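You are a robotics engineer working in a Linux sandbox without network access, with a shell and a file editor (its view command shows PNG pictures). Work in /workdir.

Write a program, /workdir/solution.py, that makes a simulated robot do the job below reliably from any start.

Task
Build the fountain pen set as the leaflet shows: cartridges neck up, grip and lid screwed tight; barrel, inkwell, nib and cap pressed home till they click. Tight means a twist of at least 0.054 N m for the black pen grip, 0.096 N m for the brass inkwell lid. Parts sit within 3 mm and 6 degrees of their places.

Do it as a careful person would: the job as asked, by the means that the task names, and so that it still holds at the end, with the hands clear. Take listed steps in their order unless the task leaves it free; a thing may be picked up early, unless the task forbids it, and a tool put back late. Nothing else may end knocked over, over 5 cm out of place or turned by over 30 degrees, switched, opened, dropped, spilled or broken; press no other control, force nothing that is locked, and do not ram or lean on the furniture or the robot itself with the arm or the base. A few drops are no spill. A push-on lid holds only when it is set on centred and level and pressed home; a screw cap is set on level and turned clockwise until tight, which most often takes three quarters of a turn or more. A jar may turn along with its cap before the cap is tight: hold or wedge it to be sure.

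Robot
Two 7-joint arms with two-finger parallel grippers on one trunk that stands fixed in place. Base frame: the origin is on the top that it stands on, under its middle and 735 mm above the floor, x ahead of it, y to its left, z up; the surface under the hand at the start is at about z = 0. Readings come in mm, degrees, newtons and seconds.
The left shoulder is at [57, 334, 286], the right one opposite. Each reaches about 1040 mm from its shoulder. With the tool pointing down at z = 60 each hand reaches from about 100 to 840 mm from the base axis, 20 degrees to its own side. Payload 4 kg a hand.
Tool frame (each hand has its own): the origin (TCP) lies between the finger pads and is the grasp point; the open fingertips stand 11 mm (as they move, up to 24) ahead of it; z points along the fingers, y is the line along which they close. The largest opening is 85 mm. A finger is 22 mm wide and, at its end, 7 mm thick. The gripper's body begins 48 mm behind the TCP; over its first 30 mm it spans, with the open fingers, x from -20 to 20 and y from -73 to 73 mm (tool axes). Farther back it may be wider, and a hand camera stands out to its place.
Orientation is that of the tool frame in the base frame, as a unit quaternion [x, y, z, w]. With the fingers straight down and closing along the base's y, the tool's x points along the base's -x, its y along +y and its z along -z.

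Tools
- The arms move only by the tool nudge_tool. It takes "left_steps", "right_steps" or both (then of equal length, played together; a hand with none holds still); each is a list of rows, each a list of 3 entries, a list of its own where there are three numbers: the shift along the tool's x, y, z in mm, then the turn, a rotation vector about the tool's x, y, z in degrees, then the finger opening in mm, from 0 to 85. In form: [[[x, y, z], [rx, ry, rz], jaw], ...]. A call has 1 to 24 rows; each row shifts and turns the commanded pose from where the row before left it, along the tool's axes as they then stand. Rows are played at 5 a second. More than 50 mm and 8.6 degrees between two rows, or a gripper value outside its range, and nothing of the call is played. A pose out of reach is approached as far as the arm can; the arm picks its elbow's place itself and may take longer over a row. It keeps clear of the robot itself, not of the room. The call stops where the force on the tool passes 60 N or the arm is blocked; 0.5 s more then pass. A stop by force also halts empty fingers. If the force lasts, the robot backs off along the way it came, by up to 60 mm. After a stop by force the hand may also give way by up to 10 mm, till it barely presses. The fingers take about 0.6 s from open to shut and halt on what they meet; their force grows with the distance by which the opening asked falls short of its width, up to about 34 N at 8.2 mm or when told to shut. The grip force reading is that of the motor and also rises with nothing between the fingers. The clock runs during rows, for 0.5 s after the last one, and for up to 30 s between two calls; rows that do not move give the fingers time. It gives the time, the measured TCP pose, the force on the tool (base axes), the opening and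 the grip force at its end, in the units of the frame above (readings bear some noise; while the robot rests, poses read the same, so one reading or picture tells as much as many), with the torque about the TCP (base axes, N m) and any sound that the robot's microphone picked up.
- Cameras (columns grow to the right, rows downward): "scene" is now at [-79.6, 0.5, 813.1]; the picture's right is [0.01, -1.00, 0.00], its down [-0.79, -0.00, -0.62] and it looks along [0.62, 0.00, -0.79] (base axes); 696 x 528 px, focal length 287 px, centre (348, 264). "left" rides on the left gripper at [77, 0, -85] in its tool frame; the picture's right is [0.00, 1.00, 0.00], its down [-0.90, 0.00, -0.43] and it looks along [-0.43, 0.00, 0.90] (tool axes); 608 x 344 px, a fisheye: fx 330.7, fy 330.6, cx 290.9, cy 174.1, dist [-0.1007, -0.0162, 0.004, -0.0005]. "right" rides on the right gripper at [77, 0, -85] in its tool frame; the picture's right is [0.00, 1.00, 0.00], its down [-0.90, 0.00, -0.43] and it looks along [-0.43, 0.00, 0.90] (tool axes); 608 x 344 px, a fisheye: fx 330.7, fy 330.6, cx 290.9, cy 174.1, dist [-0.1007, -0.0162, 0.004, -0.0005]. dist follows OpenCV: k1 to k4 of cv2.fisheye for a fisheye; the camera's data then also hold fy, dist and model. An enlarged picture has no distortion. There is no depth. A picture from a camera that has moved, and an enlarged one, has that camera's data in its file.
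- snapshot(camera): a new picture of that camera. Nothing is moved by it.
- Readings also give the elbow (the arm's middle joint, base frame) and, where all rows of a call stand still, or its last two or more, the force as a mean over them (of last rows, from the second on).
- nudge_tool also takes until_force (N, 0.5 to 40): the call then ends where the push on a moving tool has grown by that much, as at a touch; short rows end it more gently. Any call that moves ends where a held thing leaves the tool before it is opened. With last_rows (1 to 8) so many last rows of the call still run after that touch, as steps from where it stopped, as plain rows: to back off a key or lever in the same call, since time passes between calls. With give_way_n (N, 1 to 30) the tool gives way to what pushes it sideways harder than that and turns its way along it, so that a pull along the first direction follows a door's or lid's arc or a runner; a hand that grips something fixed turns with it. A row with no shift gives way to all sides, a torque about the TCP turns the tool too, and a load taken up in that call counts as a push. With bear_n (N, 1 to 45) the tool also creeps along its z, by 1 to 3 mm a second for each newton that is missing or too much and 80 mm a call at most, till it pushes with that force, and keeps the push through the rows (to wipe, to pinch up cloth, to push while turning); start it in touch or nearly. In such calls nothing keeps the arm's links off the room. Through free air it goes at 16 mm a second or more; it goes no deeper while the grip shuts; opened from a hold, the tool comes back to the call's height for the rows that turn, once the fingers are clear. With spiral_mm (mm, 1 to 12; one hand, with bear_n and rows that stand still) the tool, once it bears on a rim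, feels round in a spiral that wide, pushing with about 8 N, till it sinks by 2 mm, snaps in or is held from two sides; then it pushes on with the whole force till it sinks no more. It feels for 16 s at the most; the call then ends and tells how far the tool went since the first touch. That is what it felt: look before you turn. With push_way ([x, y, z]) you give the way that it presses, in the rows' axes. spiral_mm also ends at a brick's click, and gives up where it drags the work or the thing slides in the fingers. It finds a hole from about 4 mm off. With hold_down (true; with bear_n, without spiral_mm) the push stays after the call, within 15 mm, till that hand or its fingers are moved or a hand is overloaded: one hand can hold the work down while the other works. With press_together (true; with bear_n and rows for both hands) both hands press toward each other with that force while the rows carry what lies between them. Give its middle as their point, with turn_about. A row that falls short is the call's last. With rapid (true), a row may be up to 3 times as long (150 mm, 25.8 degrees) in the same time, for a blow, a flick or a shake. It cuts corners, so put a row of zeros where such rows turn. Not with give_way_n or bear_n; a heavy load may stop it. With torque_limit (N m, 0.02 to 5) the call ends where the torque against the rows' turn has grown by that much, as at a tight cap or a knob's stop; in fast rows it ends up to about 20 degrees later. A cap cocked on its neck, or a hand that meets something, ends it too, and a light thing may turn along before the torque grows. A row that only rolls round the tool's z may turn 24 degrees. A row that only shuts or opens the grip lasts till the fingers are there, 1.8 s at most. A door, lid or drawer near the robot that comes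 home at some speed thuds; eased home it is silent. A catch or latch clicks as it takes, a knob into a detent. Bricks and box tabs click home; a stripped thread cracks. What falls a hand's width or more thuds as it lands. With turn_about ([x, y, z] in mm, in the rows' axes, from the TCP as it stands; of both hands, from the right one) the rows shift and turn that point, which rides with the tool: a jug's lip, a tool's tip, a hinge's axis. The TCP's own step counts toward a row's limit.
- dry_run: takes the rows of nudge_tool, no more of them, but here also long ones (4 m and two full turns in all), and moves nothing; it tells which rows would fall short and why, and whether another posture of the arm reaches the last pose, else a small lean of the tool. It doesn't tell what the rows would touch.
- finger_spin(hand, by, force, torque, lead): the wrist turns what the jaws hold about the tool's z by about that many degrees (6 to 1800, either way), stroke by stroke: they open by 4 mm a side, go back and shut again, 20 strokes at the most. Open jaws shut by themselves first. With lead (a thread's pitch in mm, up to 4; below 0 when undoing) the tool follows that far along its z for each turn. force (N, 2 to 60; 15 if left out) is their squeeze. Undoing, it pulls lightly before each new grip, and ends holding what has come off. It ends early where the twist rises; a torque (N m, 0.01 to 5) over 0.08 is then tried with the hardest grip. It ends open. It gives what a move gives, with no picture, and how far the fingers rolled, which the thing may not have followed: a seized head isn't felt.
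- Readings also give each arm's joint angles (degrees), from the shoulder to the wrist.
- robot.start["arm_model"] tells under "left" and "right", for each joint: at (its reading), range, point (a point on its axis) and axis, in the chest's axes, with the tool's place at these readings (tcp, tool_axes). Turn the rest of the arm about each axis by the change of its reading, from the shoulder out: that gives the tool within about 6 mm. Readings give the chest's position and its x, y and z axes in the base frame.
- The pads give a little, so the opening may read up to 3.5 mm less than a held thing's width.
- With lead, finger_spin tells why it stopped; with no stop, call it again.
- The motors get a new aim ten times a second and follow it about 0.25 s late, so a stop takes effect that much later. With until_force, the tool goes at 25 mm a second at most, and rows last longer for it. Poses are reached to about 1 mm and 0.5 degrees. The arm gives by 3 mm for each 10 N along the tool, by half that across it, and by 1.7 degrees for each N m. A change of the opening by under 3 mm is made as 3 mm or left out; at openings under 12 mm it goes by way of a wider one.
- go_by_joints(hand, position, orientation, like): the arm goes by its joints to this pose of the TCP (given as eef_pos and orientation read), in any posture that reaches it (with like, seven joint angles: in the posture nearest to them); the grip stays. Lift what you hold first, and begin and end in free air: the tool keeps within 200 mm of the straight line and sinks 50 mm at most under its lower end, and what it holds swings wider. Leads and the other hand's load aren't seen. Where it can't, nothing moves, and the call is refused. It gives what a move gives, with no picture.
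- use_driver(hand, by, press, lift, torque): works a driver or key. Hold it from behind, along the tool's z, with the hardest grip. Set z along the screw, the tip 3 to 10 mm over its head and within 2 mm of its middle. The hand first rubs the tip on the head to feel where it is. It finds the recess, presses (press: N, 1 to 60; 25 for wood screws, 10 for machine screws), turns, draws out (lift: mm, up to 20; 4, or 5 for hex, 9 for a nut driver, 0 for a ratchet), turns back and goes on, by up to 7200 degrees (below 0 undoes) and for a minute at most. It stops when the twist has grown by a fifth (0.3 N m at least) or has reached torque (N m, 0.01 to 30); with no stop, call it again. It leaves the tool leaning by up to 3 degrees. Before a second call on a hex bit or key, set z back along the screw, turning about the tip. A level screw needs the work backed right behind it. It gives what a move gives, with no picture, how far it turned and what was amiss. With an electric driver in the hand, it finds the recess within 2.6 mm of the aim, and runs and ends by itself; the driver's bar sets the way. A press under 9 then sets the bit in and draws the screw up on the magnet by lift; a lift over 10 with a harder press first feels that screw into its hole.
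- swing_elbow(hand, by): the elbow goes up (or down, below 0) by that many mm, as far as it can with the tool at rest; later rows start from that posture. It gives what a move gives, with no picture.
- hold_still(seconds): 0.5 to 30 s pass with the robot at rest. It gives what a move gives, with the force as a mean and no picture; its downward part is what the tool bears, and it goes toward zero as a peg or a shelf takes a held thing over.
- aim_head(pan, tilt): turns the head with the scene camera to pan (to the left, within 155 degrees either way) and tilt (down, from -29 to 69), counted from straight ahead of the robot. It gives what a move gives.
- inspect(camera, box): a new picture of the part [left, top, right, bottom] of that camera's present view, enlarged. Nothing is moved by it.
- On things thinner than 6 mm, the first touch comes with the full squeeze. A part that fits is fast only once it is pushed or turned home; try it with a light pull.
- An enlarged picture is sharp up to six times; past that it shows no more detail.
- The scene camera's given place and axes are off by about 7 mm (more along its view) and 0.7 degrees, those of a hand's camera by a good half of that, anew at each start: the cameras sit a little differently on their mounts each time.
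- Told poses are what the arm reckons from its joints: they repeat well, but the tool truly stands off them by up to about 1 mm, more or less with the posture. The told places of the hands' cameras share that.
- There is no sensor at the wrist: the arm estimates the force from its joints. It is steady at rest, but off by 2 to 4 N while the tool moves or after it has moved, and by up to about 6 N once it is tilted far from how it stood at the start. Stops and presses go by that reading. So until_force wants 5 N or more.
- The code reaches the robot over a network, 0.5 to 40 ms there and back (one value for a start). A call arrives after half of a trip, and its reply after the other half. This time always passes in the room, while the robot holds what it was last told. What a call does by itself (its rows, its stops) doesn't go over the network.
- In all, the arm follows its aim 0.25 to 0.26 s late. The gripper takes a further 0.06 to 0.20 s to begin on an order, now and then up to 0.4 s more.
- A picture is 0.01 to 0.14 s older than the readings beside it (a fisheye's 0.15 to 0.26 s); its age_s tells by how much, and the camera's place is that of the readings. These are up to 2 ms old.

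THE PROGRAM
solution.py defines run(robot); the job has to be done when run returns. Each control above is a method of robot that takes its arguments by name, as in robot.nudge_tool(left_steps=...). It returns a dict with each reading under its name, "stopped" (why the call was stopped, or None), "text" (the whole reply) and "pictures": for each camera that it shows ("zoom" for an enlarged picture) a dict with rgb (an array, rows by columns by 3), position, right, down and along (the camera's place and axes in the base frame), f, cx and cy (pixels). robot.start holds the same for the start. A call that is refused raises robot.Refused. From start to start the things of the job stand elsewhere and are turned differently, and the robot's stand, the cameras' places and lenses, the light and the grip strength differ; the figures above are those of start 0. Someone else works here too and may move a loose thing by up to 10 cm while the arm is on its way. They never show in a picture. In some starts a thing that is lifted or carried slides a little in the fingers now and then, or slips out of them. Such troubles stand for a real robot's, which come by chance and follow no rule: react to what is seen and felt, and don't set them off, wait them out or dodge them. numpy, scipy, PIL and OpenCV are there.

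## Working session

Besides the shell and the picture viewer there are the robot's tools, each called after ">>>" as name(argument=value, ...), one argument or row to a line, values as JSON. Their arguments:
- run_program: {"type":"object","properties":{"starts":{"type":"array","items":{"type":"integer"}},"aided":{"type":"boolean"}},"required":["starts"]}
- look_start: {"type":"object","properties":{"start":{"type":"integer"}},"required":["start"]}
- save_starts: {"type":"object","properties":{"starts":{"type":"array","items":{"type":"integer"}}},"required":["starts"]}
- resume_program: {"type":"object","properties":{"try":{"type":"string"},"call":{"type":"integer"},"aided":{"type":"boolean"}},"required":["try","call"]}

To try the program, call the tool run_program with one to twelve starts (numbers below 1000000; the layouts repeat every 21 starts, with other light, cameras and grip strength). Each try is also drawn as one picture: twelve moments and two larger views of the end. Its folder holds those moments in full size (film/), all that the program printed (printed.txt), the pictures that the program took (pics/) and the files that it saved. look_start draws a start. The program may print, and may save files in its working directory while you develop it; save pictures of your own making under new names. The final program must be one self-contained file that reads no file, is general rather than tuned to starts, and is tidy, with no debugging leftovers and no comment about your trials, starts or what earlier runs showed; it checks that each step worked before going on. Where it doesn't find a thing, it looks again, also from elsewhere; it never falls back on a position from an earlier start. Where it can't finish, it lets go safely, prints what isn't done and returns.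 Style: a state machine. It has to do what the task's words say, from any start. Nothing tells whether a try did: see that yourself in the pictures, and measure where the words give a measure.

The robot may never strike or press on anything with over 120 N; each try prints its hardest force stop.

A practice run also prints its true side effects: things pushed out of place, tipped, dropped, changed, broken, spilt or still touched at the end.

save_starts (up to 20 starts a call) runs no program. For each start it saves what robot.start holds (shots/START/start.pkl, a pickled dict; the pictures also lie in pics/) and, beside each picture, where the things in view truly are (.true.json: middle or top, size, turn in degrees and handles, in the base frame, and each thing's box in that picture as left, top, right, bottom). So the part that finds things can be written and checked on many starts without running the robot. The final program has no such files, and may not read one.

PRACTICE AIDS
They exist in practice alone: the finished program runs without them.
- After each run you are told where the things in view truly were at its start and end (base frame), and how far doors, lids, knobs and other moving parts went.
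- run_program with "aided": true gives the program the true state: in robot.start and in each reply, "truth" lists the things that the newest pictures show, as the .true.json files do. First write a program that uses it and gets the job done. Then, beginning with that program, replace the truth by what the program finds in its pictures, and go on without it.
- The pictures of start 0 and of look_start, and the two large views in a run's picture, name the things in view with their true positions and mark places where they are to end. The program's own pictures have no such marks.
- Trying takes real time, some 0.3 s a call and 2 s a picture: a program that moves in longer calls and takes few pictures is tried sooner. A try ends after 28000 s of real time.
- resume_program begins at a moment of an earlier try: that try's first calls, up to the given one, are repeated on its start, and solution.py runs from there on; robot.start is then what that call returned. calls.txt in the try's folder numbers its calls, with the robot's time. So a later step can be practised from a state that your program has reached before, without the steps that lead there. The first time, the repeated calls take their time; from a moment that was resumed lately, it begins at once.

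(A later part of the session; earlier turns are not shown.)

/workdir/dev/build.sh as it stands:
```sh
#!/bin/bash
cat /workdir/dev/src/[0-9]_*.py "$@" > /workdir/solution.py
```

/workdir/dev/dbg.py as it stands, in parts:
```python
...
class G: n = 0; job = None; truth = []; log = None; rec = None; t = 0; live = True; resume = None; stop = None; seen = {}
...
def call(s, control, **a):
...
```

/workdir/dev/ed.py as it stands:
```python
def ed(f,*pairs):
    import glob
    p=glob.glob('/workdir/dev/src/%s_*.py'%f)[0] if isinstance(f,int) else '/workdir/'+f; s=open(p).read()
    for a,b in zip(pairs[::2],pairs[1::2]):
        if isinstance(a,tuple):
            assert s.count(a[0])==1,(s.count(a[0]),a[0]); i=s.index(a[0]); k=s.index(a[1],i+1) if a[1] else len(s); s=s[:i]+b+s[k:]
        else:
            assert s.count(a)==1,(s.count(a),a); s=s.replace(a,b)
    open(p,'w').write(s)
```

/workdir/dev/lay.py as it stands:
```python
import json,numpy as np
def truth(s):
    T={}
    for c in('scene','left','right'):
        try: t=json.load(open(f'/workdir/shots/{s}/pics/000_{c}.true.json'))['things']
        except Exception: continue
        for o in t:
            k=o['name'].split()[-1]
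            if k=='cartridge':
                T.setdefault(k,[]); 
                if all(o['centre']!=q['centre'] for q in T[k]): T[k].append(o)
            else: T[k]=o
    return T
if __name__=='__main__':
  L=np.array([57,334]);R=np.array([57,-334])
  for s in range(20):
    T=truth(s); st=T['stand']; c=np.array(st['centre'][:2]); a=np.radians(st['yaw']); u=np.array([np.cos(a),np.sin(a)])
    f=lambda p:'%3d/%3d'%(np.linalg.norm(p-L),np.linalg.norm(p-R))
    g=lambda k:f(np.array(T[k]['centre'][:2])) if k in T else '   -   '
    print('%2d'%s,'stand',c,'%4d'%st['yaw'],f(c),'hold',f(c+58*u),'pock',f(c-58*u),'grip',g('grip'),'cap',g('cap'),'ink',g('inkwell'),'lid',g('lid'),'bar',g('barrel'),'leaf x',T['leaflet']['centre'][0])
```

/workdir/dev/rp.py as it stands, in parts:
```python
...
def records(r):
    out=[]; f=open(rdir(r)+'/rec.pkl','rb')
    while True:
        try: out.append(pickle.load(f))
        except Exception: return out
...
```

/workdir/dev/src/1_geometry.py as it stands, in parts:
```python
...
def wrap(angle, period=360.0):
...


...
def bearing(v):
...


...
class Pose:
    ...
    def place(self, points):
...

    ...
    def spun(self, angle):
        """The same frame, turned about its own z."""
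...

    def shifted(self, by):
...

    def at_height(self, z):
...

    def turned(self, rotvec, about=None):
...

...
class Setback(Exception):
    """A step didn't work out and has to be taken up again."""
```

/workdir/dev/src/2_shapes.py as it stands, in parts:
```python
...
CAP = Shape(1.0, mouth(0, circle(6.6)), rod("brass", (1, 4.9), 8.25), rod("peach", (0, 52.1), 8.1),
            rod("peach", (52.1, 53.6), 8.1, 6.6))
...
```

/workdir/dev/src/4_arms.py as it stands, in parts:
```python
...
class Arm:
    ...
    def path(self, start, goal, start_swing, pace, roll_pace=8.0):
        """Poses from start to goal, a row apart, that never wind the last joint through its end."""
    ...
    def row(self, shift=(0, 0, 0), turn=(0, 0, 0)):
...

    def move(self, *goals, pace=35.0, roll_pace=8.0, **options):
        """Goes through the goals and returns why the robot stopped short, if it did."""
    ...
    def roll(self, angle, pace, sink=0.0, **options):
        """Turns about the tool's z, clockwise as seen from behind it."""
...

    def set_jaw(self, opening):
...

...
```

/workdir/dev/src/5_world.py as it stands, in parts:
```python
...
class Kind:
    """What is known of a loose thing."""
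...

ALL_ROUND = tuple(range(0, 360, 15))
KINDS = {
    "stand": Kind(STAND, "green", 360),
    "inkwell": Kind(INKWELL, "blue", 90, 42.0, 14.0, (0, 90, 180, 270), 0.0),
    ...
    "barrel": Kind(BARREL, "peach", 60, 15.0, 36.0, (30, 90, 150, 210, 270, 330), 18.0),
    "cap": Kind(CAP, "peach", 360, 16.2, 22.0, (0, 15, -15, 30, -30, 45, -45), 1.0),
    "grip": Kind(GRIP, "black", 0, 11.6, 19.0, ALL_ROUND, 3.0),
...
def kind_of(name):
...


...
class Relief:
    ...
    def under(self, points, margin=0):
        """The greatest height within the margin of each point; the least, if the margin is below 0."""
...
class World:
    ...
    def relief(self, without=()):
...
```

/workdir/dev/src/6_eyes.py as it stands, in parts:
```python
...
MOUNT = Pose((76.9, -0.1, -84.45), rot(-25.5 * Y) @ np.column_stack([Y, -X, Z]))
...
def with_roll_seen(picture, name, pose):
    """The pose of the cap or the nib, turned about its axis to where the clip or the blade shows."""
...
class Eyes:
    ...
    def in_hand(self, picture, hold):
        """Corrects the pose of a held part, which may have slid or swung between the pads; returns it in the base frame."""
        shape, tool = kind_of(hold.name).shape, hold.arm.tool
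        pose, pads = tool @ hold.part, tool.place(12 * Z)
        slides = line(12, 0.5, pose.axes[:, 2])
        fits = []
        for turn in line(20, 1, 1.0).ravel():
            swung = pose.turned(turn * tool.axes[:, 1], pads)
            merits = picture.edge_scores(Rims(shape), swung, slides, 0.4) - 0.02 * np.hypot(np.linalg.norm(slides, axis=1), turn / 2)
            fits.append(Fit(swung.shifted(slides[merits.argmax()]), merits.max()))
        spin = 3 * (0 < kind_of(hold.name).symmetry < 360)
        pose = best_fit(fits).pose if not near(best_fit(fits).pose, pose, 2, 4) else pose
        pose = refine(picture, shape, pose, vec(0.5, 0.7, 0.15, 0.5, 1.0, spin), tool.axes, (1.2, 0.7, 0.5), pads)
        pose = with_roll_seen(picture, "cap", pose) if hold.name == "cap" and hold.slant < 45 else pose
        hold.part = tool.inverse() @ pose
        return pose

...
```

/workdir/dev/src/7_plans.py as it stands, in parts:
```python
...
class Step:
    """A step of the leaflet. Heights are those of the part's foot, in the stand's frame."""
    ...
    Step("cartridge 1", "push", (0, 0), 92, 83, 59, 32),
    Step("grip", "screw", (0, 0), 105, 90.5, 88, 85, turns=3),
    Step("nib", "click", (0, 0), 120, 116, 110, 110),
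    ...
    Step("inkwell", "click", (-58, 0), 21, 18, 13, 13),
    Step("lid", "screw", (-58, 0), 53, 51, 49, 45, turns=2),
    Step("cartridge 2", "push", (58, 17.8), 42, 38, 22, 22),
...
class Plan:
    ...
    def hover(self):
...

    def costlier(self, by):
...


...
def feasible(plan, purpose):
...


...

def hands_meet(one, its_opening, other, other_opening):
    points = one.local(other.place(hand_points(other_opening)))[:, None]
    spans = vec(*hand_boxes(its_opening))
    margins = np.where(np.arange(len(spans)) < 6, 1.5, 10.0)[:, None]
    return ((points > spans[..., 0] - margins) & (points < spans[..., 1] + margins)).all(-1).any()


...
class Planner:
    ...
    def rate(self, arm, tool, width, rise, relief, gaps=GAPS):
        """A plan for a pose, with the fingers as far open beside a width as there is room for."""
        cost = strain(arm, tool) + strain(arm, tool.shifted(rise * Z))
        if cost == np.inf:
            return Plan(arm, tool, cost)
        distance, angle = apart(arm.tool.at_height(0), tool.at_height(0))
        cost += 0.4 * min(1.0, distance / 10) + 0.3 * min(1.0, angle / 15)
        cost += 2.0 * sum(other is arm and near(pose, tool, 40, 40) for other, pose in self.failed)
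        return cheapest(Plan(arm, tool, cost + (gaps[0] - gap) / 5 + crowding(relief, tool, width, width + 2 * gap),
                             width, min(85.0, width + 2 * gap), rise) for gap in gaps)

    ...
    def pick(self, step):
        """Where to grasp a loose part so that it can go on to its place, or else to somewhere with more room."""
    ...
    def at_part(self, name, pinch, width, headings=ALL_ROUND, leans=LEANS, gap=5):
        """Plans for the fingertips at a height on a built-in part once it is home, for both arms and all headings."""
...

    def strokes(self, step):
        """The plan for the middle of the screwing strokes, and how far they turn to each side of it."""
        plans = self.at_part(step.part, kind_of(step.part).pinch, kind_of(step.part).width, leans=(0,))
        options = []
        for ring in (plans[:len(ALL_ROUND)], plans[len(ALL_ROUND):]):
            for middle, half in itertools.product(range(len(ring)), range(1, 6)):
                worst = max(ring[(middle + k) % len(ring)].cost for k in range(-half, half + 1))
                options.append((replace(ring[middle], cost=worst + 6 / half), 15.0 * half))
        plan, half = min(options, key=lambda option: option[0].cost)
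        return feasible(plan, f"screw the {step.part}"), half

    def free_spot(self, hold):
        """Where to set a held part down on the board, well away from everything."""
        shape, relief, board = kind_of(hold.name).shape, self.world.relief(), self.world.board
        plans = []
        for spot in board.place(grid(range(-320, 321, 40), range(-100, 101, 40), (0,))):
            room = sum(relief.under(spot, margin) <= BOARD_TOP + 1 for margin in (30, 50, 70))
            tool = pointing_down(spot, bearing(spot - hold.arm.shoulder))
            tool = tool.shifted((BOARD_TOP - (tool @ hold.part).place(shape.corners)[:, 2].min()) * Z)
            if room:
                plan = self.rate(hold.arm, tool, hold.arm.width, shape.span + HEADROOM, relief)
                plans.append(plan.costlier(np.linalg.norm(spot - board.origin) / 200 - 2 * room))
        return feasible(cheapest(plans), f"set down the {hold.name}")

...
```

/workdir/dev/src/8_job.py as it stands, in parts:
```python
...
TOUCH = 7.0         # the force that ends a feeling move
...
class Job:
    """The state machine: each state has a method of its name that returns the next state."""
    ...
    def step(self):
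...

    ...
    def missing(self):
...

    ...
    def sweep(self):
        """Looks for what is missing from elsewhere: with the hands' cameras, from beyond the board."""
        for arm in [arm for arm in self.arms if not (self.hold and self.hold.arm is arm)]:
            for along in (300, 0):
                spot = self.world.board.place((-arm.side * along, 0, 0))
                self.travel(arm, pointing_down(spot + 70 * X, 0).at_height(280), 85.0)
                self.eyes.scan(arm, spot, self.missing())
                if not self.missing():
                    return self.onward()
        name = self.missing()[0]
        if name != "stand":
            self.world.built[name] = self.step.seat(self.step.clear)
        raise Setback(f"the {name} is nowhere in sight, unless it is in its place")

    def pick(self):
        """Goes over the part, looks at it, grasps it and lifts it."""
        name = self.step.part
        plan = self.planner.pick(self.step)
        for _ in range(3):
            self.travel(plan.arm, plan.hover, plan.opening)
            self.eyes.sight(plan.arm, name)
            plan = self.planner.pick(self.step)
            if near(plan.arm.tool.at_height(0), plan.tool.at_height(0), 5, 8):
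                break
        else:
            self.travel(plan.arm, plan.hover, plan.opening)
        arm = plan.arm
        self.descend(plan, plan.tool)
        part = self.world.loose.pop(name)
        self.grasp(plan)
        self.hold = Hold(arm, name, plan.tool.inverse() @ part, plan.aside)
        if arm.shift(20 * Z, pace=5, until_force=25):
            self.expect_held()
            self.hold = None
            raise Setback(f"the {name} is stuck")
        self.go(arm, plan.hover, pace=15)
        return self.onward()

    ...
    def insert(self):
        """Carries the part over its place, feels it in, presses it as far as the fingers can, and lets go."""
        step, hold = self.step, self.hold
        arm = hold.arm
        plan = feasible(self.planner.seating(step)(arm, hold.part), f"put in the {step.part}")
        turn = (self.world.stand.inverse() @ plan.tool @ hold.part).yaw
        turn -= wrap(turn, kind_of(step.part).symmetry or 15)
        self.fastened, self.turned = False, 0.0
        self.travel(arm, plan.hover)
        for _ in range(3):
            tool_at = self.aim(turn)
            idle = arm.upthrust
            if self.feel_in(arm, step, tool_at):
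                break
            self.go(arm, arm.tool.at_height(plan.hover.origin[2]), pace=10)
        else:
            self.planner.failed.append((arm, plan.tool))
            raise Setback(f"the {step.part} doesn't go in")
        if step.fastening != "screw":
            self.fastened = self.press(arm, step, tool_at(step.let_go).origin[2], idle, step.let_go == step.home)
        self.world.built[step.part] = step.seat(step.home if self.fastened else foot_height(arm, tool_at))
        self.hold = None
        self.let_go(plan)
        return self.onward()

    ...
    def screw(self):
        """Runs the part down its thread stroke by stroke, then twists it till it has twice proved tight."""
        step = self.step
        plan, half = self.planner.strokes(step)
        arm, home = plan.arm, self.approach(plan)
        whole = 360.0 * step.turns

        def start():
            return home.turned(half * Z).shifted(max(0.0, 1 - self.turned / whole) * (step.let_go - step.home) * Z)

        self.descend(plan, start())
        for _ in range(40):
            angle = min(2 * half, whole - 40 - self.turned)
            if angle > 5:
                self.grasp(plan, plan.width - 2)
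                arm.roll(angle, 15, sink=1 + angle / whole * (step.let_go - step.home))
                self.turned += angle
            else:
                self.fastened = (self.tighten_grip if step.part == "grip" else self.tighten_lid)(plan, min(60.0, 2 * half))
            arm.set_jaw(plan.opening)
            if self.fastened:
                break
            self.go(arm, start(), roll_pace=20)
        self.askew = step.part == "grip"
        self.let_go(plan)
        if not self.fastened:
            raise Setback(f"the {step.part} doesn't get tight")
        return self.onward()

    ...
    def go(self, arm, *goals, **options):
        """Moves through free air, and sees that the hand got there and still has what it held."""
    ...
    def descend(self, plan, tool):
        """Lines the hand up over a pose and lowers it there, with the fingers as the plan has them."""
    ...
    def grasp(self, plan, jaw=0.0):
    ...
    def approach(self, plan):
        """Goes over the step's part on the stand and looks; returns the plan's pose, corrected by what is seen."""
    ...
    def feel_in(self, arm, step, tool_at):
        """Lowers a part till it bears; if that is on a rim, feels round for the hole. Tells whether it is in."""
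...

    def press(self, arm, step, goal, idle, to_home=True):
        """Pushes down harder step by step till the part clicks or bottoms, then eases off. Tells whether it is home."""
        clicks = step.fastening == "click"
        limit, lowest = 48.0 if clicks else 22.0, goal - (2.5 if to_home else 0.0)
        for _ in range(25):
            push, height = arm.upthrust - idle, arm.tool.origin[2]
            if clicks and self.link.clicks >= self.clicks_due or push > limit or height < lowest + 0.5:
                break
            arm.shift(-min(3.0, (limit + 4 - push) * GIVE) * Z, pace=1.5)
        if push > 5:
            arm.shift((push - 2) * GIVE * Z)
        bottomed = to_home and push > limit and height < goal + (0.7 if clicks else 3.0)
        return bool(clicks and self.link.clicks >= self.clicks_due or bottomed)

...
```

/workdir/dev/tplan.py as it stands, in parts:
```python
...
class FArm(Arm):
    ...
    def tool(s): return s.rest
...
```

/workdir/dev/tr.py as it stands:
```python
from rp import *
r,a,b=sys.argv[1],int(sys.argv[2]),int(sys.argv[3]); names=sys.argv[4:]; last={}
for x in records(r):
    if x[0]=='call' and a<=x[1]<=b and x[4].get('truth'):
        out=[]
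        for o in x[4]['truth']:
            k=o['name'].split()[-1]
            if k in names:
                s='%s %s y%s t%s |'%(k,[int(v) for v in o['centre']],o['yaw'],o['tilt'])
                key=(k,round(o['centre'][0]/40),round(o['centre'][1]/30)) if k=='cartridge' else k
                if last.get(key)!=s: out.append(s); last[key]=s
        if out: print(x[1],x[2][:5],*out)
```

View /tmp/a.png

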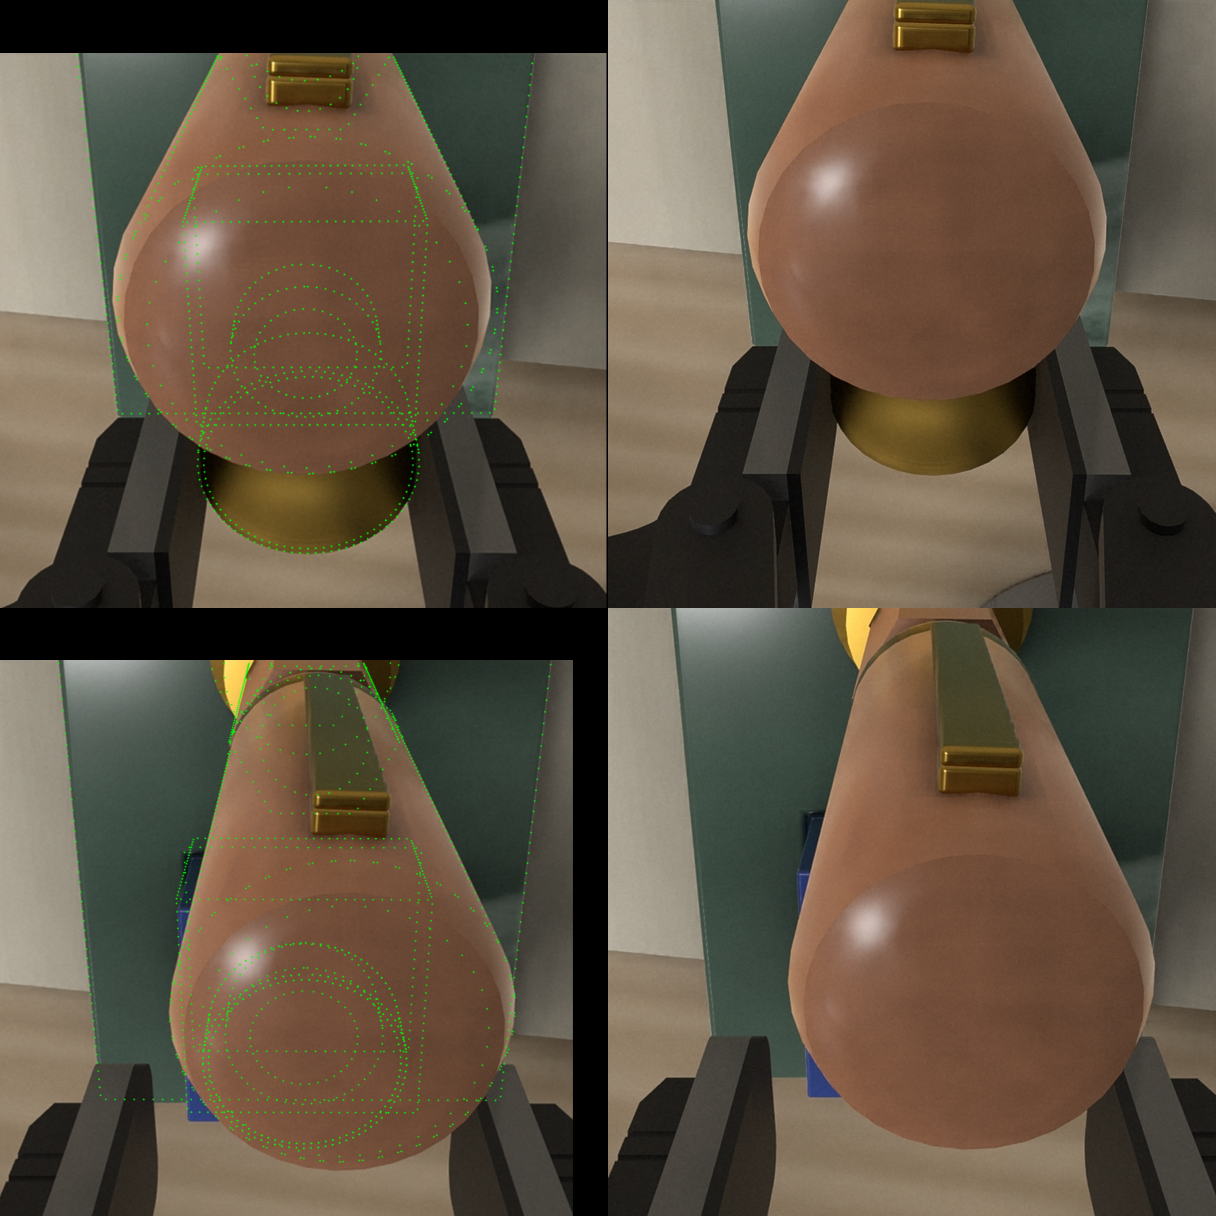

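```bash
cd /workdir/dev
python - <<'E'
from ed import ed
ed(5,'"cap": Kind(CAP, "peach", 360, 16.2, 22.0, (0, 15, -15, 30, -30, 45, -45), 1.0),','"cap": Kind(CAP, "peach", 360, 16.2, 22.0, (0, CAP_FACET, -CAP_FACET), 1.0),',
 'ALL_ROUND = tuple(range(0, 360, 15))\n','ALL_ROUND = tuple(range(0, 360, 15))\nCAP_FACET = 30  # the cap has twelve flats, and only keeps its roll between the pads on two of them\n')
ed(6,'''        pose = with_roll_seen(picture, "cap", pose) if hold.name == "cap" and hold.slant < 45 else pose
''','''        if hold.name == "cap" and hold.slant < 45:
            pose = with_roll_seen(picture, "cap", pose)
            off_flat = wrap(bearing(pose.axes.T @ tool.axes[:, 1]), CAP_FACET)
            pose = pose.spun(off_flat if abs(off_flat) < 7 else 0)
''')
ed(7,'Step("grip", "screw", (0, 0), 105, 90.5, 88, 85, turns=3)','Step("grip", "screw", (0, 0), 105, 96, 88, 85, turns=3)',
 'Step("lid", "screw", (-58, 0), 53, 51, 49, 45, turns=2)','Step("lid", "screw", (-58, 0), 53, 51.7, 49, 45, turns=2)',
 '''def hands_meet(''','''def screening(relief, tool, rise):
    """The cost of something standing between the fingertips' goal and the camera of the hand above it."""
    sight = np.linspace(tool.place(MOUNT.origin) + rise * Z, tool.place(20 * Z), 40)[:30]
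    return 4.0 * np.any(sight[:, 2] < relief.under(sight, 4))


def hands_meet(''',
 '''        cost += 0.4 * min(1.0, distance / 10) + 0.3 * min(1.0, angle / 15)
''','''        cost += 0.4 * min(1.0, distance / 10) + 0.3 * min(1.0, angle / 15) + screening(relief, tool, rise)
''',
 ('''        """The plan for the middle of the screwing strokes''','''    def free_spot('''),'''        """The plan for the start of the screwing strokes, and how far each of them turns."""
        plans = self.at_part(step.part, kind_of(step.part).pinch, kind_of(step.part).width, leans=(0,))
        options = []
        for ring in (plans[:len(ALL_ROUND)], plans[len(ALL_ROUND):]):
            for first, count in itertools.product(range(len(ring)), range(2, 11)):
                worst = max(ring[first - k].cost for k in range(count + 1))
                options.append((ring[first].costlier(3 * worst + 48 / count), 15.0 * count))
        plan, stroke = min(options, key=lambda option: option[0].cost)
        return feasible(plan, f"screw the {step.part}"), stroke

''')
ed(8,'plan, half = self.planner.strokes(step)','plan, stroke = self.planner.strokes(step)',
 'return home.turned(half * Z).shifted(max(','return home.shifted(max(',
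 'angle = min(2 * half, whole - 40 - self.turned)','angle = min(stroke, whole - 40 - self.turned)',
 '(plan, min(60.0, 2 * half))','(plan, min(60.0, stroke))',
 '''            if self.feel_in(arm, step, tool_at):
                break
            self.go(arm, arm.tool.at_height(plan.hover.origin[2]), pace=10)
''','''            if self.feel_in(arm, step, tool_at) or not self.withdraw(arm, plan.hover.origin[2], idle):
                break
''',
 '''    def press(self, arm''','''    def withdraw(self, arm, height, idle):
        """Lifts the held part off its place, unless the stand would come along. Tells whether it is off."""
        seat = arm.tool
        for goal in (seat.shifted(10 * Z), seat.at_height(height)):
            self.go(arm, goal, pace=5)
            if idle - arm.upthrust > TOUCH:
                arm.move(seat, pace=2)
                return False
        return True

    def press(self, arm''',
 ('''        name = self.missing()[0]
        if name != "stand"''','''    def pick(self)'''),'''        name = self.missing()[0]
        if name != "stand":
            self.world.built[name] = self.step.seat(self.step.clear)  # the one place left to look at
        raise Setback(f"the {name} is nowhere in sight")

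''')
E
cat tplan.py; python tplan.py 2>&1 | cut -c1-250
```

```text
from lib import *
import time
from lay import truth
class FArm(Arm):
    @property
    def tool(s): return s.rest
    width=30
def world_of(s):
    T=truth(s); b=T['board']; w=World(); w.lay_board(upright(b['centre'][:2]+[9],b['yaw']),upright(T['leaflet']['centre'][:2]+[0],T['leaflet']['yaw']))
    for n in('stand','inkwell','lid','cap','grip'): w.loose[n]=tpose(n,T[n])
    return w
def d(p): 
    h,l=heading_and_lean(p.tool); return '%s%.0f/%.0f(%.1f)'%(p.arm.name[0].upper(),p.arm.swing(p.tool),np.linalg.norm(l),p.cost)
def plan_all(w):
    A=[FArm(None,'left'),FArm(None,'right')]; P=Planner(w,A); out=[]
    for st in STEPS:
        try:
            p=P.pick(st); part=w.loose.pop(st.part); h=Hold(p.arm,st.part,p.tool.inverse()@part); o=st.part[:3]+' '+d(p)+('g%.0f'%((p.opening-p.width)/2))
            if p.aside: q=P.free_spot(h); w.loose[st.part]=q.tool@h.part; p=P.pick(st); part=w.loose.pop(st.part); h=Hold(p.arm,st.part,p.tool.inverse()@part); o+=' ASIDE '+d(p)+'!'*p.aside
            if h.slant>45:
                off,q=P.passing(h,st); feasible(q,"pass"); o+='>z%.0f '%off.origin[2]+d(q); h=Hold(q.arm,st.part,q.tool.inverse()@off@h.part)
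            q=feasible(P.seating(st)(h.arm,h.part),'seat'); o+='>'+d(q); w.built[st.part]=st.seat(st.let_go)
            if st.turns: q,half=P.strokes(st); o+=' s%.0f'%half+d(q)
            elif st.part!='nib': feasible(cheapest(P.at_part(st.part,kind_of(st.part).shape.length,0.,gap=0)),'push')
            if st.part=='grip': feasible(cheapest(P.at_part('barrel',57.,15.,kind_of('barrel').headings,(0,))),'square')
        except Setback as e: o='**%s**'%e; w.loose.pop(st.part,None)
        w.built[st.part]=st.seat(st.home); out.append(o)
    return out
if __name__=='__main__':
  for s in map(int,sys.argv[1:]) if len(sys.argv)>1 else range(20):
    t0=time.time()
    try: w=world_of(s)
    except KeyError as e: print(s,'no',e); continue
    print(s,' | '.join(plan_all(w)),'%.0fs'%(time.time()-t0),flush=True)
0 bar R-53/0(1.1)g8>R-73/0(0.7) | car L70/0(1.1)g8>L35/0(0.5) | gri R11/0(3.8)g8>z130 L13/47(3.0)>L35/0(0.5) s135R62/0(8.5) | nib L26/0(0.9)g8>L35/0(0.5) | cap L-42/8(8.9)g8>z130 R20/49(6.2)>R-133/0(2.9) | ink R5/8(2.3)g8>R14/8(1.1) | lid R-1/0(1.1)g
1 bar L45/0(1.1)g8>L7/0(0.7) | car L72/0(1.1)g8>L52/0(0.5) | gri R69/0(3.6)g8>z130 L13/47(2.6)>L52/0(0.5) s135R66/0(8.7) | nib R-56/0(1.2)g8>R-54/0(0.7) | cap L-16/8(6.6)g8>z130 R20/49(5.1)>R-114/0(1.9) | ink R84/8(2.7)g8>R29/8(1.1) | lid R-3/0(1.2)g
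2 bar R-53/0(1.2)g8>R-18/0(0.7) | car L75/0(1.6)g8>L23/0(0.9) | gri R-14/0(4.2)g8>z130 L13/47(3.3)>L23/0(0.8) s150R72/0(8.4) | nib L33/0(1.0)g8>L23/0(0.6) | cap L71/10(8.2)g8>z130 R7/45(6.3)>R-138/0(3.2) | ink R24/8(4.2)g8>R10/8(3.0) | lid R-4/0(1.3)
3 bar R-55/0(1.2)g8>R-2/0(0.7) | car R-52/0(1.2)g8>R-2/0(0.7) | gri L-81/0(3.9)g8>z130 R-13/47(2.8)>R-2/0(0.7) s150R73/0(8.4) | nib L78/0(2.1)g8>L-80/0(1.2) | cap L41/0(4.1)g8>z130 R-14/45(3.2)>R28/0(0.7) | ink L-4/8(2.3)g8>L-34/8(1.1) | lid R-59/0(1
4 bar L34/0(1.1)g8>L-30/0(0.7) | car R-52/0(1.1)g8>R-61/0(0.6) | gri R133/8(6.7)g8>z130 L16/43(2.7)>L45/0(0.6) s150R74/0(8.5) | nib R-61/0(1.2)g8>R29/0(0.7) | cap R63/0(11.6)g8 ASIDE L-72/0(4.2)>z130 R-14/45(3.2)>R-61/0(0.6) | ink L26/8(2.9)g8>L-101/
5 bar R-40/0(1.1)g8>R-21/0(0.7) | car L69/0(1.1)g8>L41/0(0.5) | gri R2/0(11.9)g8 ASIDE R0/0(3.4)>z130 L13/47(2.6)>L41/0(0.5) s150L71/0(8.6) | nib R-48/0(1.1)g8>R-21/0(0.7) | cap L51/0(5.1)g8>z130 R16/45(3.8)>R-81/0(1.0) | ink R72/8(2.6)g8>R59/8(1.2) 
6 bar L34/0(1.1)g8>L-27/0(0.7) | car L68/0(1.1)g8>L48/0(0.6) | gri L-13/0(4.1)g8>z130 R-13/47(2.7)>R-58/0(0.7) s135R62/0(8.6) | nib R-61/0(1.7)g8>R92/0(1.2) | cap L-31/0(3.6)g8>z130 R-14/45(2.8)>R2/0(0.7) | ink L-22/8(2.4)g8>L-44/8(1.1) | lid R-26/0(
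7 bar L40/0(0.9)g8>L50/0(0.5) | car L71/0(1.1)g8>L50/0(0.5) | gri R-29/0(12.6)g8 ASIDE R0/0(3.4)>z130 L13/47(2.5)>L50/0(0.5) s150R68/0(8.6) | nib L25/0(0.9)g8>L50/0(0.5) | cap L-83/10(7.8)g8>z130 R27/45(5.7)>R-127/0(2.5) | ink R68/8(2.9)g8>R19/8(1.1)
8 bar L38/0(0.9)g8>L35/0(0.4) | car L66/0(1.0)g8>L35/0(0.4) | gri R-22/0(3.2)g8>z130 L13/47(2.5)>L35/0(0.4) s150R70/0(8.6) | nib L26/0(0.9)g8>L35/0(0.4) | cap L67/0(8.6)g5>z130 R17/45(5.2)>R-125/0(2.4) | ink R80/8(2.7)g8>R21/8(1.1) | lid R6/0(1.1)g8>
9 bar L36/0(0.8)g8>L43/0(0.4) | car R-38/0(0.9)g8>R-61/0(0.5) | gri R39/0(13.6)g8 ASIDE L-5/0(3.4)>z130 R-13/47(2.6)>R-61/0(0.5) s150R74/0(8.5) | nib L23/0(0.8)g8>L43/0(0.4) | cap L-21/0(5.9)g8>z130 R16/45(5.0)>R-121/0(2.2) | ink R-9/8(2.3)g8>R24/8(1
10 bar L45/0(1.1)g8>L29/0(0.7) | car L72/0(1.0)g8>L14/0(0.4) | gri R69/10(5.3)g8>z130 L17/47(3.0)>L14/0(0.4) s150L74/0(8.5) | nib L33/0(1.6)g8>L-91/0(1.2) | cap L62/0(7.5)g5>z130 R-9/46(5.5)>R96/8(2.5) | ink L64/8(3.0)g8>L-1/8(1.1) | lid L1/8(4.2)g8>
11 bar R-40/0(1.1)g8>R-19/0(0.7) | car L69/0(1.0)g8>L30/0(0.4) | gri L-70/0(3.6)g8>z130 R-13/47(2.6)>R-64/0(0.5) s150L75/0(8.5) | nib L35/0(1.1)g8>L-45/0(0.7) | cap L-45/0(6.0)g8>z130 R-44/45(4.7)>R101/0(1.4) | ink R12/8(2.4)g8>R-42/8(1.1) | lid R-29
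12 bar R-50/0(1.1)g8>R-17/0(0.7) | car L72/0(1.3)g8>L28/0(0.7) | gri L19/8(4.2)g8>z130 R-9/51(2.8)>R-62/0(0.7) s150R73/0(8.4) | nib L32/0(0.9)g8>L28/0(0.5) | cap R-43/0(11.1)g8 ASIDE R0/0(6.8)>z130 L-128/41(6.0)>L-27/8(0.7) | ink R-7/8(2.8)g8>R11/8(1
13 bar L43/0(1.1)g8>L-25/0(0.7) | car L72/0(1.2)g8>L65/0(0.6) | gri R-26/0(3.3)g8>z130 L13/47(2.7)>L65/0(0.6) s135L65/0(8.6) | nib L30/0(1.1)g8>L35/0(0.7) | cap L-81/0(8.2)g8>z130 R18/41(7.0)>R-143/8(3.7) | ink R-9/8(2.3)g8>R2/8(1.1) | lid R-5/0(1.2)
14 bar L43/0(1.1)g8>L-13/0(0.7) | car L68/0(1.0)g8>L17/0(0.5) | gri R-79/0(3.7)g8>z130 L13/47(2.6)>L17/0(0.5) s150L77/0(8.6) | nib L77/0(2.1)g8>L-88/0(1.1) | cap L-59/8(7.1)g8>z130 R-23/42(5.5)>R69/8(2.8) | ink L47/8(2.3)g8>L-34/8(1.1) | lid R-59/8(3
15 bar L36/0(1.1)g8>L-0/0(0.7) | car R-38/0(0.9)g8>R-59/0(0.5) | gri R71/0(3.5)g8>z130 L13/47(2.5)>L45/0(0.4) s150L75/0(8.5) | nib L23/0(1.1)g8>L-0/0(0.7) | cap L3/0(6.5)g8>z130 R-44/45(5.9)>R136/0(3.1) | ink R13/8(2.3)g8>R-12/8(1.1) | lid R-8/0(0.9)
16 bar L34/0(1.1)g8>L4/0(0.7) | car L69/0(1.0)g8>L49/0(0.5) | gri R-37/8(4.0)g8>z130 L9/51(2.6)>L49/0(0.5) s150L79/0(8.7) | nib L64/0(1.7)g8>L-71/0(0.9) | cap L58/10(5.0)g8>z130 R-23/45(2.9)>R37/0(0.7) | ink L33/8(2.2)g8>L-19/8(1.1) | lid R-14/0(1.1)
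17 bar L45/0(1.0)g8>L50/0(0.6) | car L72/0(1.2)g8>L50/0(0.6) | gri R-51/0(4.0)g8>z130 L13/47(3.1)>L50/0(0.6) s150R72/0(8.4) | nib L33/0(1.3)g8>L-70/0(0.9) | cap L-54/0(4.1)g8>z130 R-14/45(3.2)>R87/0(1.1) | ink R62/8(3.1)g8>R-81/8(1.4) | lid R10/0(1.1
18 bar L34/0(1.0)g8>L46/0(0.6) | car R-52/0(1.1)g8>R-59/0(0.6) | gri L8/0(12.1)g8 ASIDE L0/0(3.6)>z130 R-13/47(2.7)>R-59/0(0.6) s135R61/0(8.5) | nib L18/0(1.3)g8>L-74/0(0.9) | cap L17/0(4.3)g8>z130 R-14/45(3.5)>R76/0(0.9) | ink L-76/8(2.6)g8>L12/8(1.
19 bar R-55/0(1.2)g8>R-61/0(0.7) | car L68/0(1.1)g8>L33/0(0.5) | gri R1/0(21.5)g3 ASIDE L-73/0(3.8)>z130 R-13/47(2.8)>R-61/0(0.7) s150R74/0(8.4) | nib L20/0(1.0)g8>L48/0(0.6) | cap L62/10(6.9)g8>z130 R7/45(4.8)>R-121/0(2.2) | ink R10/8(2.3)g8>R24/8(1
```

```bash
cd /workdir/dev && python tplan.py > /tmp/tp.txt 2>&1; grep -c '\*\*' /tmp/tp.txt; awk -F'|' '{split($1,a," "); print a[1], $7 "|" $8 "|" $9}' /tmp/tp.txt | sed 's/g8//g' | cut -c1-130; sed -n '/def heading_and_lean/,/^$/p;/def pointing_down/,/^$/p;/def bearing/,/^$/p' src/1_geometry.py
```

```text
0
0  lid R-1/0(1.1)>R-0/0(0.7) s90R60/0(16.0) | car L72/0(1.3)>L-2/0(0.7) | car L73/0(1.3)>L-12/0(0.7) 4s
1  lid R-3/0(1.2)>R2/0(0.7) s90R77/0(16.6) | car L73/0(1.3)>L-7/0(0.7) | car L74/0(1.4)>L-47/0(0.7) 3s
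2  lid R-4/0(1.3)>R-4/0(0.7) s90R56/0(15.9) | car L76/0(1.4)>L4/0(0.8) | car L73/8(2.0)>L-43/8(0.8) 3s
3  lid R-59/0(1.2)>R1/0(0.7) s90L5/0(18.0) | car R-46/0(1.3)>R-5/0(0.7) | car L-3/8(2.7)>L30/8(1.4) 3s
4  lid R-17/0(1.2)>R-22/0(0.7) s60L-65/0(22.4) | car L70/0(1.1)>L50/0(0.6) | car L72/0(1.3)>L-7/0(0.7) 4s
5  lid R-3/0(1.2)>R-72/0(0.7) s60R78/0(19.1) | car R-7/8(1.7)>R-55/8(0.6) | car R3/8(2.1)>R-55/8(1.0) 4s
6  lid R-26/0(1.2)>R-12/0(0.7) s90L-4/0(17.3) | car L70/0(1.3)>L-6/0(0.7) | car L72/0(1.2)>L51/0(0.6) 3s
7  lid L64/0(2.9)>L-4/0(1.1) s90R66/0(16.1) | car L72/0(1.3)>L-6/0(0.7) | car L74/0(1.3)>L-1/0(0.7) 4s
8  lid R6/0(1.1)>R-7/0(0.7) s90R68/0(16.2) | car L68/0(1.3)>L-4/0(0.7) | car L69/0(1.3)>L-14/0(0.7) 4s
9  lid L-8/0(2.8)>L-10/0(0.7) s90R71/0(16.3) | car R-30/0(1.2)>R4/0(0.7) | car L69/0(1.3)>L-8/0(0.7) 5s
10  lid L1/8(4.2)>L126/8(2.8) s90L44/0(15.7) | car L69/8(2.0)>L3/8(0.7) | car L70/8(2.7)>L7/8(1.0) 4s
11  lid R-29/0(1.2)>R-60/0(0.5) s75L68/0(16.6) | car L70/0(1.7)>L42/0(0.4) | car R3/8(1.8)>R47/8(0.7) 4s
12  lid R-29/15(4.8)>R65/15(1.0) s90R57/0(15.9) | car L74/0(1.3)>L7/0(0.7) | car L75/0(1.7)>L72/0(1.1) 5s
13  lid R-5/0(1.2)>R2/0(0.7) s90R47/0(15.7) | car L73/0(1.3)>L-5/0(0.7) | car L74/0(1.3)>L73/0(0.7) 4s
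14  lid R-59/8(3.4)>R-91/8(1.4) s90L7/0(16.5) | car L70/0(1.1)>L12/0(0.5) | car L-4/8(2.3)>L-8/8(1.1) 4s
15  lid R-8/0(0.9)>R-58/0(0.5) s90R32/0(15.7) | car R-30/0(1.2)>R1/0(0.7) | car L69/0(1.0)>L54/0(0.5) 3s
16  lid R-14/0(1.1)>R-3/0(0.7) s90L23/0(16.0) | car R-46/0(1.4)>R2/0(0.7) | car L72/0(1.3)>L-35/0(0.7) 3s
17  lid R10/0(1.1)>R-56/0(0.6) s90L62/0(16.0) | car L69/8(2.0)>L25/8(0.7) | car L70/8(2.9)>L17/8(1.2) 3s
18  lid R-27/0(1.1)>R-52/0(0.6) s90L58/0(15.6) | car L70/0(1.2)>L53/0(0.6) | car L72/0(1.5)>L-29/0(0.9) 4s
19  lid R-15/0(1.1)>R-4/0(0.7) s90R71/0(16.3) | car L70/0(1.3)>L-7/0(0.7) | car L72/0(1.5)>L-76/0(0.9) 4s
def bearing(v):
    return float(np.degrees(np.arctan2(v[1], v[0])))

def pointing_down(origin, heading, lean=(0, 0, 0)):
    """A tool pose with its camera toward a heading, leant by a rotation vector."""
    return Pose(origin, rot(lean) @ rot(heading * Z) @ np.diag([1.0, -1.0, -1.0]))

def heading_and_lean(tool):
    lean = turn_between(-Z, tool.axes[:, 2])
    return bearing(rot(-lean) @ tool.axes[:, 0]), lean
```

```bash
cd /workdir/dev && python rp.py resume 033_start5 check 272 '
def _t(j):
    kind = kind_of("cap")
    def show(tag):
        j.link.call("hold_still", seconds=0.5)
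        print(tag, [(o["name"].split()[-1], o["yaw"], o["tilt"]) for o in G.truth if o["name"].split()[-1] in ("cap", "barrel", "stand", "grip")])
    plan = cheapest(j.planner.at_part("cap", kind.pinch, kind.width, kind.headings, (0,)))
    home = j.approach(plan); show("before")
    for turn in (6, 10, -6):
        j.descend(plan, home.turned(6 * Z)); j.grasp(plan); show("grasped %.1f" % plan.arm.width)
        plan.arm.roll(turn, 2); show("rolled %d" % turn); j.let_go(plan); show("let go")
    raise SystemExit
Job.check = _t'
```

```text
resume at call 272
```

>>> resume_program(
  try="033_start5",
  call=272,
  aided=true,
)

```text
start 5: the program ran to its end; ended at 500 s after 28 calls; force stops 0; side effects: none; picture: runs/034_start5/film.png
truly, at the start (base frame, mm): green marble stand middle [290.0, 103.0, 33.0], turned -49.0 degrees; ink cartridge middle [285.0, -257.0, 46.0], turned -90.0 degrees; ink cartridge middle [285.0, -302.0, 46.0], turned -90.0 degrees; ink cartridge middle [285.0, -347.0, 46.0], turned -90.0 degrees; six-sided pen barrel middle [425.0, -30.0, 44.0], turned -90.0 degrees; black pen grip middle [463.0, 41.0, 16.0], turned 45.0 degrees; gold pen nib middle [425.0, 80.0, 30.0], turned -90.0 degrees; peach pen cap middle [452.0, 157.0, 17.0], turned 114.0 degrees; blue inkwell middle [475.0, -150.0, 29.0], turned -79.0 degrees; brass inkwell lid middle [439.0, -359.0, 16.0], turned 98.0 degrees; pen set leaflet middle [626.0, -140.0, 133.0], turned -89.0 degrees; cream craft board middle [355.0, -100.0, 12.0], turned -90.0 degrees
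truly, at the end (base frame, mm): green marble stand middle [291.0, 104.0, 33.0], turned -49.0 degrees; ink cartridge middle [291.0, 104.0, 77.0], turned -98.0 degrees; ink cartridge middle [285.0, -302.0, 46.0], turned -90.0 degrees; ink cartridge middle [285.0, -347.0, 46.0], turned -90.0 degrees; six-sided pen barrel middle [291.0, 104.0, 66.0], turned -52.0 degrees; black pen grip middle [291.0, 105.0, 112.0], turned -108.0 degrees; peach pen cap middle [291.0, 104.0, 133.0], turned -49.0 degrees; blue inkwell middle [475.0, -150.0, 29.0], turned -79.0 degrees; brass inkwell lid middle [439.0, -359.0, 16.0], turned 98.0 degrees; orange t-shirt middle [261.0, 487.0, 38.0], its own corners (two of the hem, then the upper outer ends) [[188.0, 487.0, 1.0], [260.0, 501.0, 1.0], [314.0, 394.0, 1.0], [212.0, 572.0, 1.0]], the middle of its top edge [340.0, 478.0, 7.0], 19% lying open; cream craft board middle [355.0, -100.0, 12.0], turned -90.0 degrees; pen set leaflet middle [626.0, -140.0, 133.0], turned -89.0 degrees
before [('stand', -49.0, 0), ('barrel', -49.0, 1), ('grip', -102.0, 1), ('cap', -43.0, 1)]
grasped 16.0 [('stand', -49.0, 0), ('barrel', -49.0, 1), ('grip', -102.0, 1), ('cap', -43.0, 1)]
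rolled 6 [('stand', -49.0, 0), ('barrel', -49.0, 1), ('grip', -108.0, 1), ('cap', -49.0, 1)]
let go [('stand', -49.0, 0), ('barrel', -49.0, 1), ('grip', -108.0, 1), ('cap', -49.0, 1)]
grasped 16.3 [('stand', -49.0, 0), ('barrel', -49.0, 1), ('grip', -108.0, 1), ('cap', -48.0, 1)]
rolled 10 [('stand', -49.0, 0), ('barrel', -54.0, 1), ('grip', -114.0, 1), ('cap', -55.0, 1)]
let go [('stand', -49.0, 0), ('barrel', -54.0, 1), ('grip', -114.0, 1), ('cap', -55.0, 1)]
grasped 16.7 [('stand', -49.0, 0), ('barrel', -53.0, 1), ('grip', -113.0, 1), ('cap', -54.0, 1)]
rolled -6 [('stand', -49.0, 0), ('barrel', -52.0, 1), ('grip', -108.0, 1), ('cap', -49.0, 1)]
let go [('stand', -49.0, 0), ('barrel', -52.0, 1), ('grip', -108.0, 1), ('cap', -49.0, 1)]
dev stop
```

```bash
cd /workdir/dev && cat > /tmp/c.py <<'E'
import sys; sys.path.insert(0,'/workdir/dev')
from rp import *
for r in sorted(glob.glob('/workdir/runs/0[23]*')):
    if not os.path.exists(r+'/rec.pkl'): continue
    R=records(r)
    for part,host in (('grip','barrel'),('lid','inkwell')):
        ms=[x for x in R if x[0]=='mark' and x[2]=='Job.screw' and x[4]['steps'][0]==part]
        if not ms: continue
        n=ms[0][1]; end=[x[1] for x in R if x[0]=='mark' and x[2]=='Job.check' and x[1]>n]; end=end[0] if end else 9999
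        tot=0; last=None; row=[]
        for x in R:
            if x[0]=='call' and n-3<=x[1]<=end and x[4].get('truth'):
                T={o['name'].split()[-1]:o for o in x[4]['truth']}
                if part not in T or host not in T: continue
                rel=T[part]['yaw']-T[host]['yaw']
                if last is not None: tot+=(last-rel+30)%360-30
                last=rel
                if x[2]=='finger_spin' or x[3].get('torque_limit'): row.append('%s->%d(h%d)'%(x[3].get('by',''),tot,wrap(T[host]['yaw']-T['stand']['yaw'],60 if part=='grip' else 90)))
        print(os.path.basename(r),part,'total',tot,*row)
E
python /tmp/c.py; python - <<'E'
from rp import *
for x in records('033_start5'):
    if x[0]=='call' and x[2]=='finger_spin': print(x[1],x[3],{k:v for k,v in x[4].items() if k in ('stopped','fingers rolled','strokes','left_torque')})
E
```

```text
026_start0 grip total 1078.0 40.0->1064(h-1) 40.0->1072(h-1) 40.0->1078(h-1)
026_start0 lid total 720.0 ->699(h0) ->719(h0) ->720(h1)
027_start0 lid total 719.0 ->698(h0) ->712(h0) ->720(h-1) ->718(h-1) ->718(h-1) ->719(h-1) ->718(h-1) ->718(h-1) ->719(h-1) ->718(h-2) ->718(h-2) ->718(h-2) ->719(h-2) ->718(h-2) ->719(h-1) ->720(h-1) ->719(h-1) ->720(h-1) ->719(h-1) ->719(h-1) ->720(h-1) 20->719(h1) 20->718(h1) 20->720(h1) 20->719(h0)
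032_start1 grip total 1076.0 60.0->1075(h2) 25->1076(h-2)
032_start1 lid total 720.0 ->720(h0) ->720(h0) ->720(h0)
032_start7 grip total 1078.0 60.0->1074(h-1) 25->1078(h-2)
032_start7 lid total 721.0 ->721(h0) ->721(h0) ->721(h0) ->721(h0)
033_start4 grip total 1076.0 60.0->1072(h-1) 25->1076(h-1)
033_start4 lid total 718.0 ->719(h-1) ->719(h0) ->718(h0)
033_start5 grip total 1073.0 60.0->1070(h0) 25->1073(h0)
033_start5 lid total 710.0 ->704(h0) ->708(h0) ->710(h0)
033_start9 grip total 1074.0 60.0->1071(h-1) 25->1074(h-1)
033_start9 lid total 721.0 ->721(h-1) ->721(h-1) ->720(h-1) ->721(h-1)
192 {'hand': 'left', 'by': 60.0, 'force': 25, 'torque': 0.07} {'stopped': 'the twist at the wrist rose to the torque asked for', 'left_torque': [0.37, -0.21, -0.13], 'fingers rolled': 22.0, 'strokes': 2}
193 {'hand': 'left', 'by': 25, 'force': 25, 'torque': 0.07} {'stopped': 'the twist at the wrist rose to the torque asked for', 'left_torque': [0.22, -0.28, -0.02], 'fingers rolled': 1.0, 'strokes': 2}
```

```bash
cd /workdir/dev
cat > /tmp/x.py <<'E'
def _t(j):
    step = j.step; host = "barrel" if step.part == "grip" else "inkwell"
    plan, stroke = j.planner.strokes(step); arm, home = plan.arm, j.approach(plan); whole = 360.0 * step.turns
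    st = dict(tot=0, last=None)
    def show(tag=None):
        T = {o["name"].split()[-1]: o for o in G.truth}; rel = T[step.part]["yaw"] - T[host]["yaw"]
        if st["last"] is not None: st["tot"] += (st["last"] - rel + 30) % 360 - 30
        st["last"] = rel
        if tag: print(tag, st["tot"], "host", T[host]["yaw"], "z", T[step.part]["foot_top_z"][0])
    def start(): return home.shifted(max(0.0, 1 - j.turned / whole) * (step.let_go - step.home) * Z)
    j.descend(plan, start()); show()
    while st["tot"] < whole - 75:
        angle = min(stroke, whole - 65 - st["tot"]); j.grasp(plan, plan.width - 2)
        arm.roll(angle, 15, sink=1 + angle / whole * (step.let_go - step.home)); j.turned += angle; show()
        arm.set_jaw(plan.opening); j.go(arm, start(), roll_pace=20); show()
    show("run down")
    tau = 0.015
    for _ in range(26):
        r = j.link.call("finger_spin", hand=arm.name, by=6, force=25, torque=tau)
        show("tau %.3f %s rolled %s" % (tau, "STOP" if r["stopped"] else "    ", r["fingers rolled"]))
        if r["stopped"]: tau += 0.015 if step.part == "grip" else 0.025
        if tau > (0.125 if step.part == "grip" else 0.22): break
        arm.jaw = plan.opening; j.go(arm, start(), roll_pace=20)
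    raise SystemExit
Job.screw = _t
E
python rp.py resume 033_start5 screw 159 "$(cat /tmp/x.py)"
```

```text
resume at call 159
```

>>> resume_program(
  try="033_start5",
  call=159,
  aided=true,
)

```text
start 5: the program ran to its end; ended at 458 s after 59 calls; force stops 0; side effects: none; picture: runs/035_start5/film.png
truly, at the start (base frame, mm): green marble stand middle [290.0, 103.0, 33.0], turned -49.0 degrees; ink cartridge middle [285.0, -257.0, 46.0], turned -90.0 degrees; ink cartridge middle [285.0, -302.0, 46.0], turned -90.0 degrees; ink cartridge middle [285.0, -347.0, 46.0], turned -90.0 degrees; six-sided pen barrel middle [425.0, -30.0, 44.0], turned -90.0 degrees; black pen grip middle [463.0, 41.0, 16.0], turned 45.0 degrees; gold pen nib middle [425.0, 80.0, 30.0], turned -90.0 degrees; peach pen cap middle [452.0, 157.0, 17.0], turned 114.0 degrees; blue inkwell middle [475.0, -150.0, 29.0], turned -79.0 degrees; brass inkwell lid middle [439.0, -359.0, 16.0], turned 98.0 degrees; pen set leaflet middle [626.0, -140.0, 133.0], turned -89.0 degrees; cream craft board middle [355.0, -100.0, 12.0], turned -90.0 degrees
truly, at the end (base frame, mm): green marble stand middle [291.0, 103.0, 33.0], turned -49.0 degrees; ink cartridge middle [291.0, 104.0, 78.0], turned -99.0 degrees; ink cartridge middle [285.0, -302.0, 46.0], turned -90.0 degrees; ink cartridge middle [285.0, -347.0, 46.0], turned -90.0 degrees; six-sided pen barrel middle [291.0, 103.0, 66.0], turned -53.0 degrees; black pen grip middle [291.0, 104.0, 112.0], turned -112.0 degrees; gold pen nib middle [425.0, 80.0, 30.0], turned -90.0 degrees; peach pen cap middle [450.0, 163.0, 17.0], turned 114.0 degrees; blue inkwell middle [475.0, -150.0, 29.0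], turned -79.0 degrees; brass inkwell lid middle [439.0, -359.0, 16.0], turned 98.0 degrees; cream craft board middle [355.0, -100.0, 12.0], turned -90.0 degrees; orange t-shirt middle [261.0, 487.0, 38.0], its own corners (two of the hem, then the upper outer ends) [[188.0, 487.0, 1.0], [260.0, 501.0, 1.0], [314.0, 394.0, 1.0], [212.0, 572.0, 1.0]], the middle of its top edge [340.0, 478.0, 7.0], 19% lying open; pen set leaflet middle [626.0, -140.0, 133.0], turned -89.0 degrees
run down 1015.0 host -49.0 z 94.0
tau 0.015      rolled 6.0 1021.0 host -49.0 z 94.0
tau 0.015      rolled 6.0 1027.0 host -49.0 z 94.0
tau 0.015      rolled 6.0 1032.0 host -50.0 z 94.0
tau 0.015      rolled 6.0 1038.0 host -50.0 z 94.0
tau 0.015      rolled 6.0 1044.0 host -50.0 z 94.0
tau 0.015      rolled 6.0 1050.0 host -50.0 z 94.0
tau 0.015 STOP rolled 0.0 1055.0 host -49.0 z 94.0
tau 0.030 STOP rolled 0.0 1060.0 host -49.0 z 94.0
tau 0.045 STOP rolled 0.0 1064.0 host -49.0 z 94.0
tau 0.060 STOP rolled 0.0 1069.0 host -49.0 z 94.0
tau 0.075 STOP rolled 0.0 1071.0 host -50.0 z 94.0
tau 0.090 STOP rolled 0.0 1077.0 host -50.0 z 94.0
tau 0.105 STOP rolled 0.0 1077.0 host -54.0 z 94.0
tau 0.120 STOP rolled 0.0 1078.0 host -53.0 z 94.0
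dev stop
```

```bash
cd /workdir/dev && python rp.py resume 033_start5 screw 335 "$(cat /tmp/x.py)"
```

```text
resume at call 335
```

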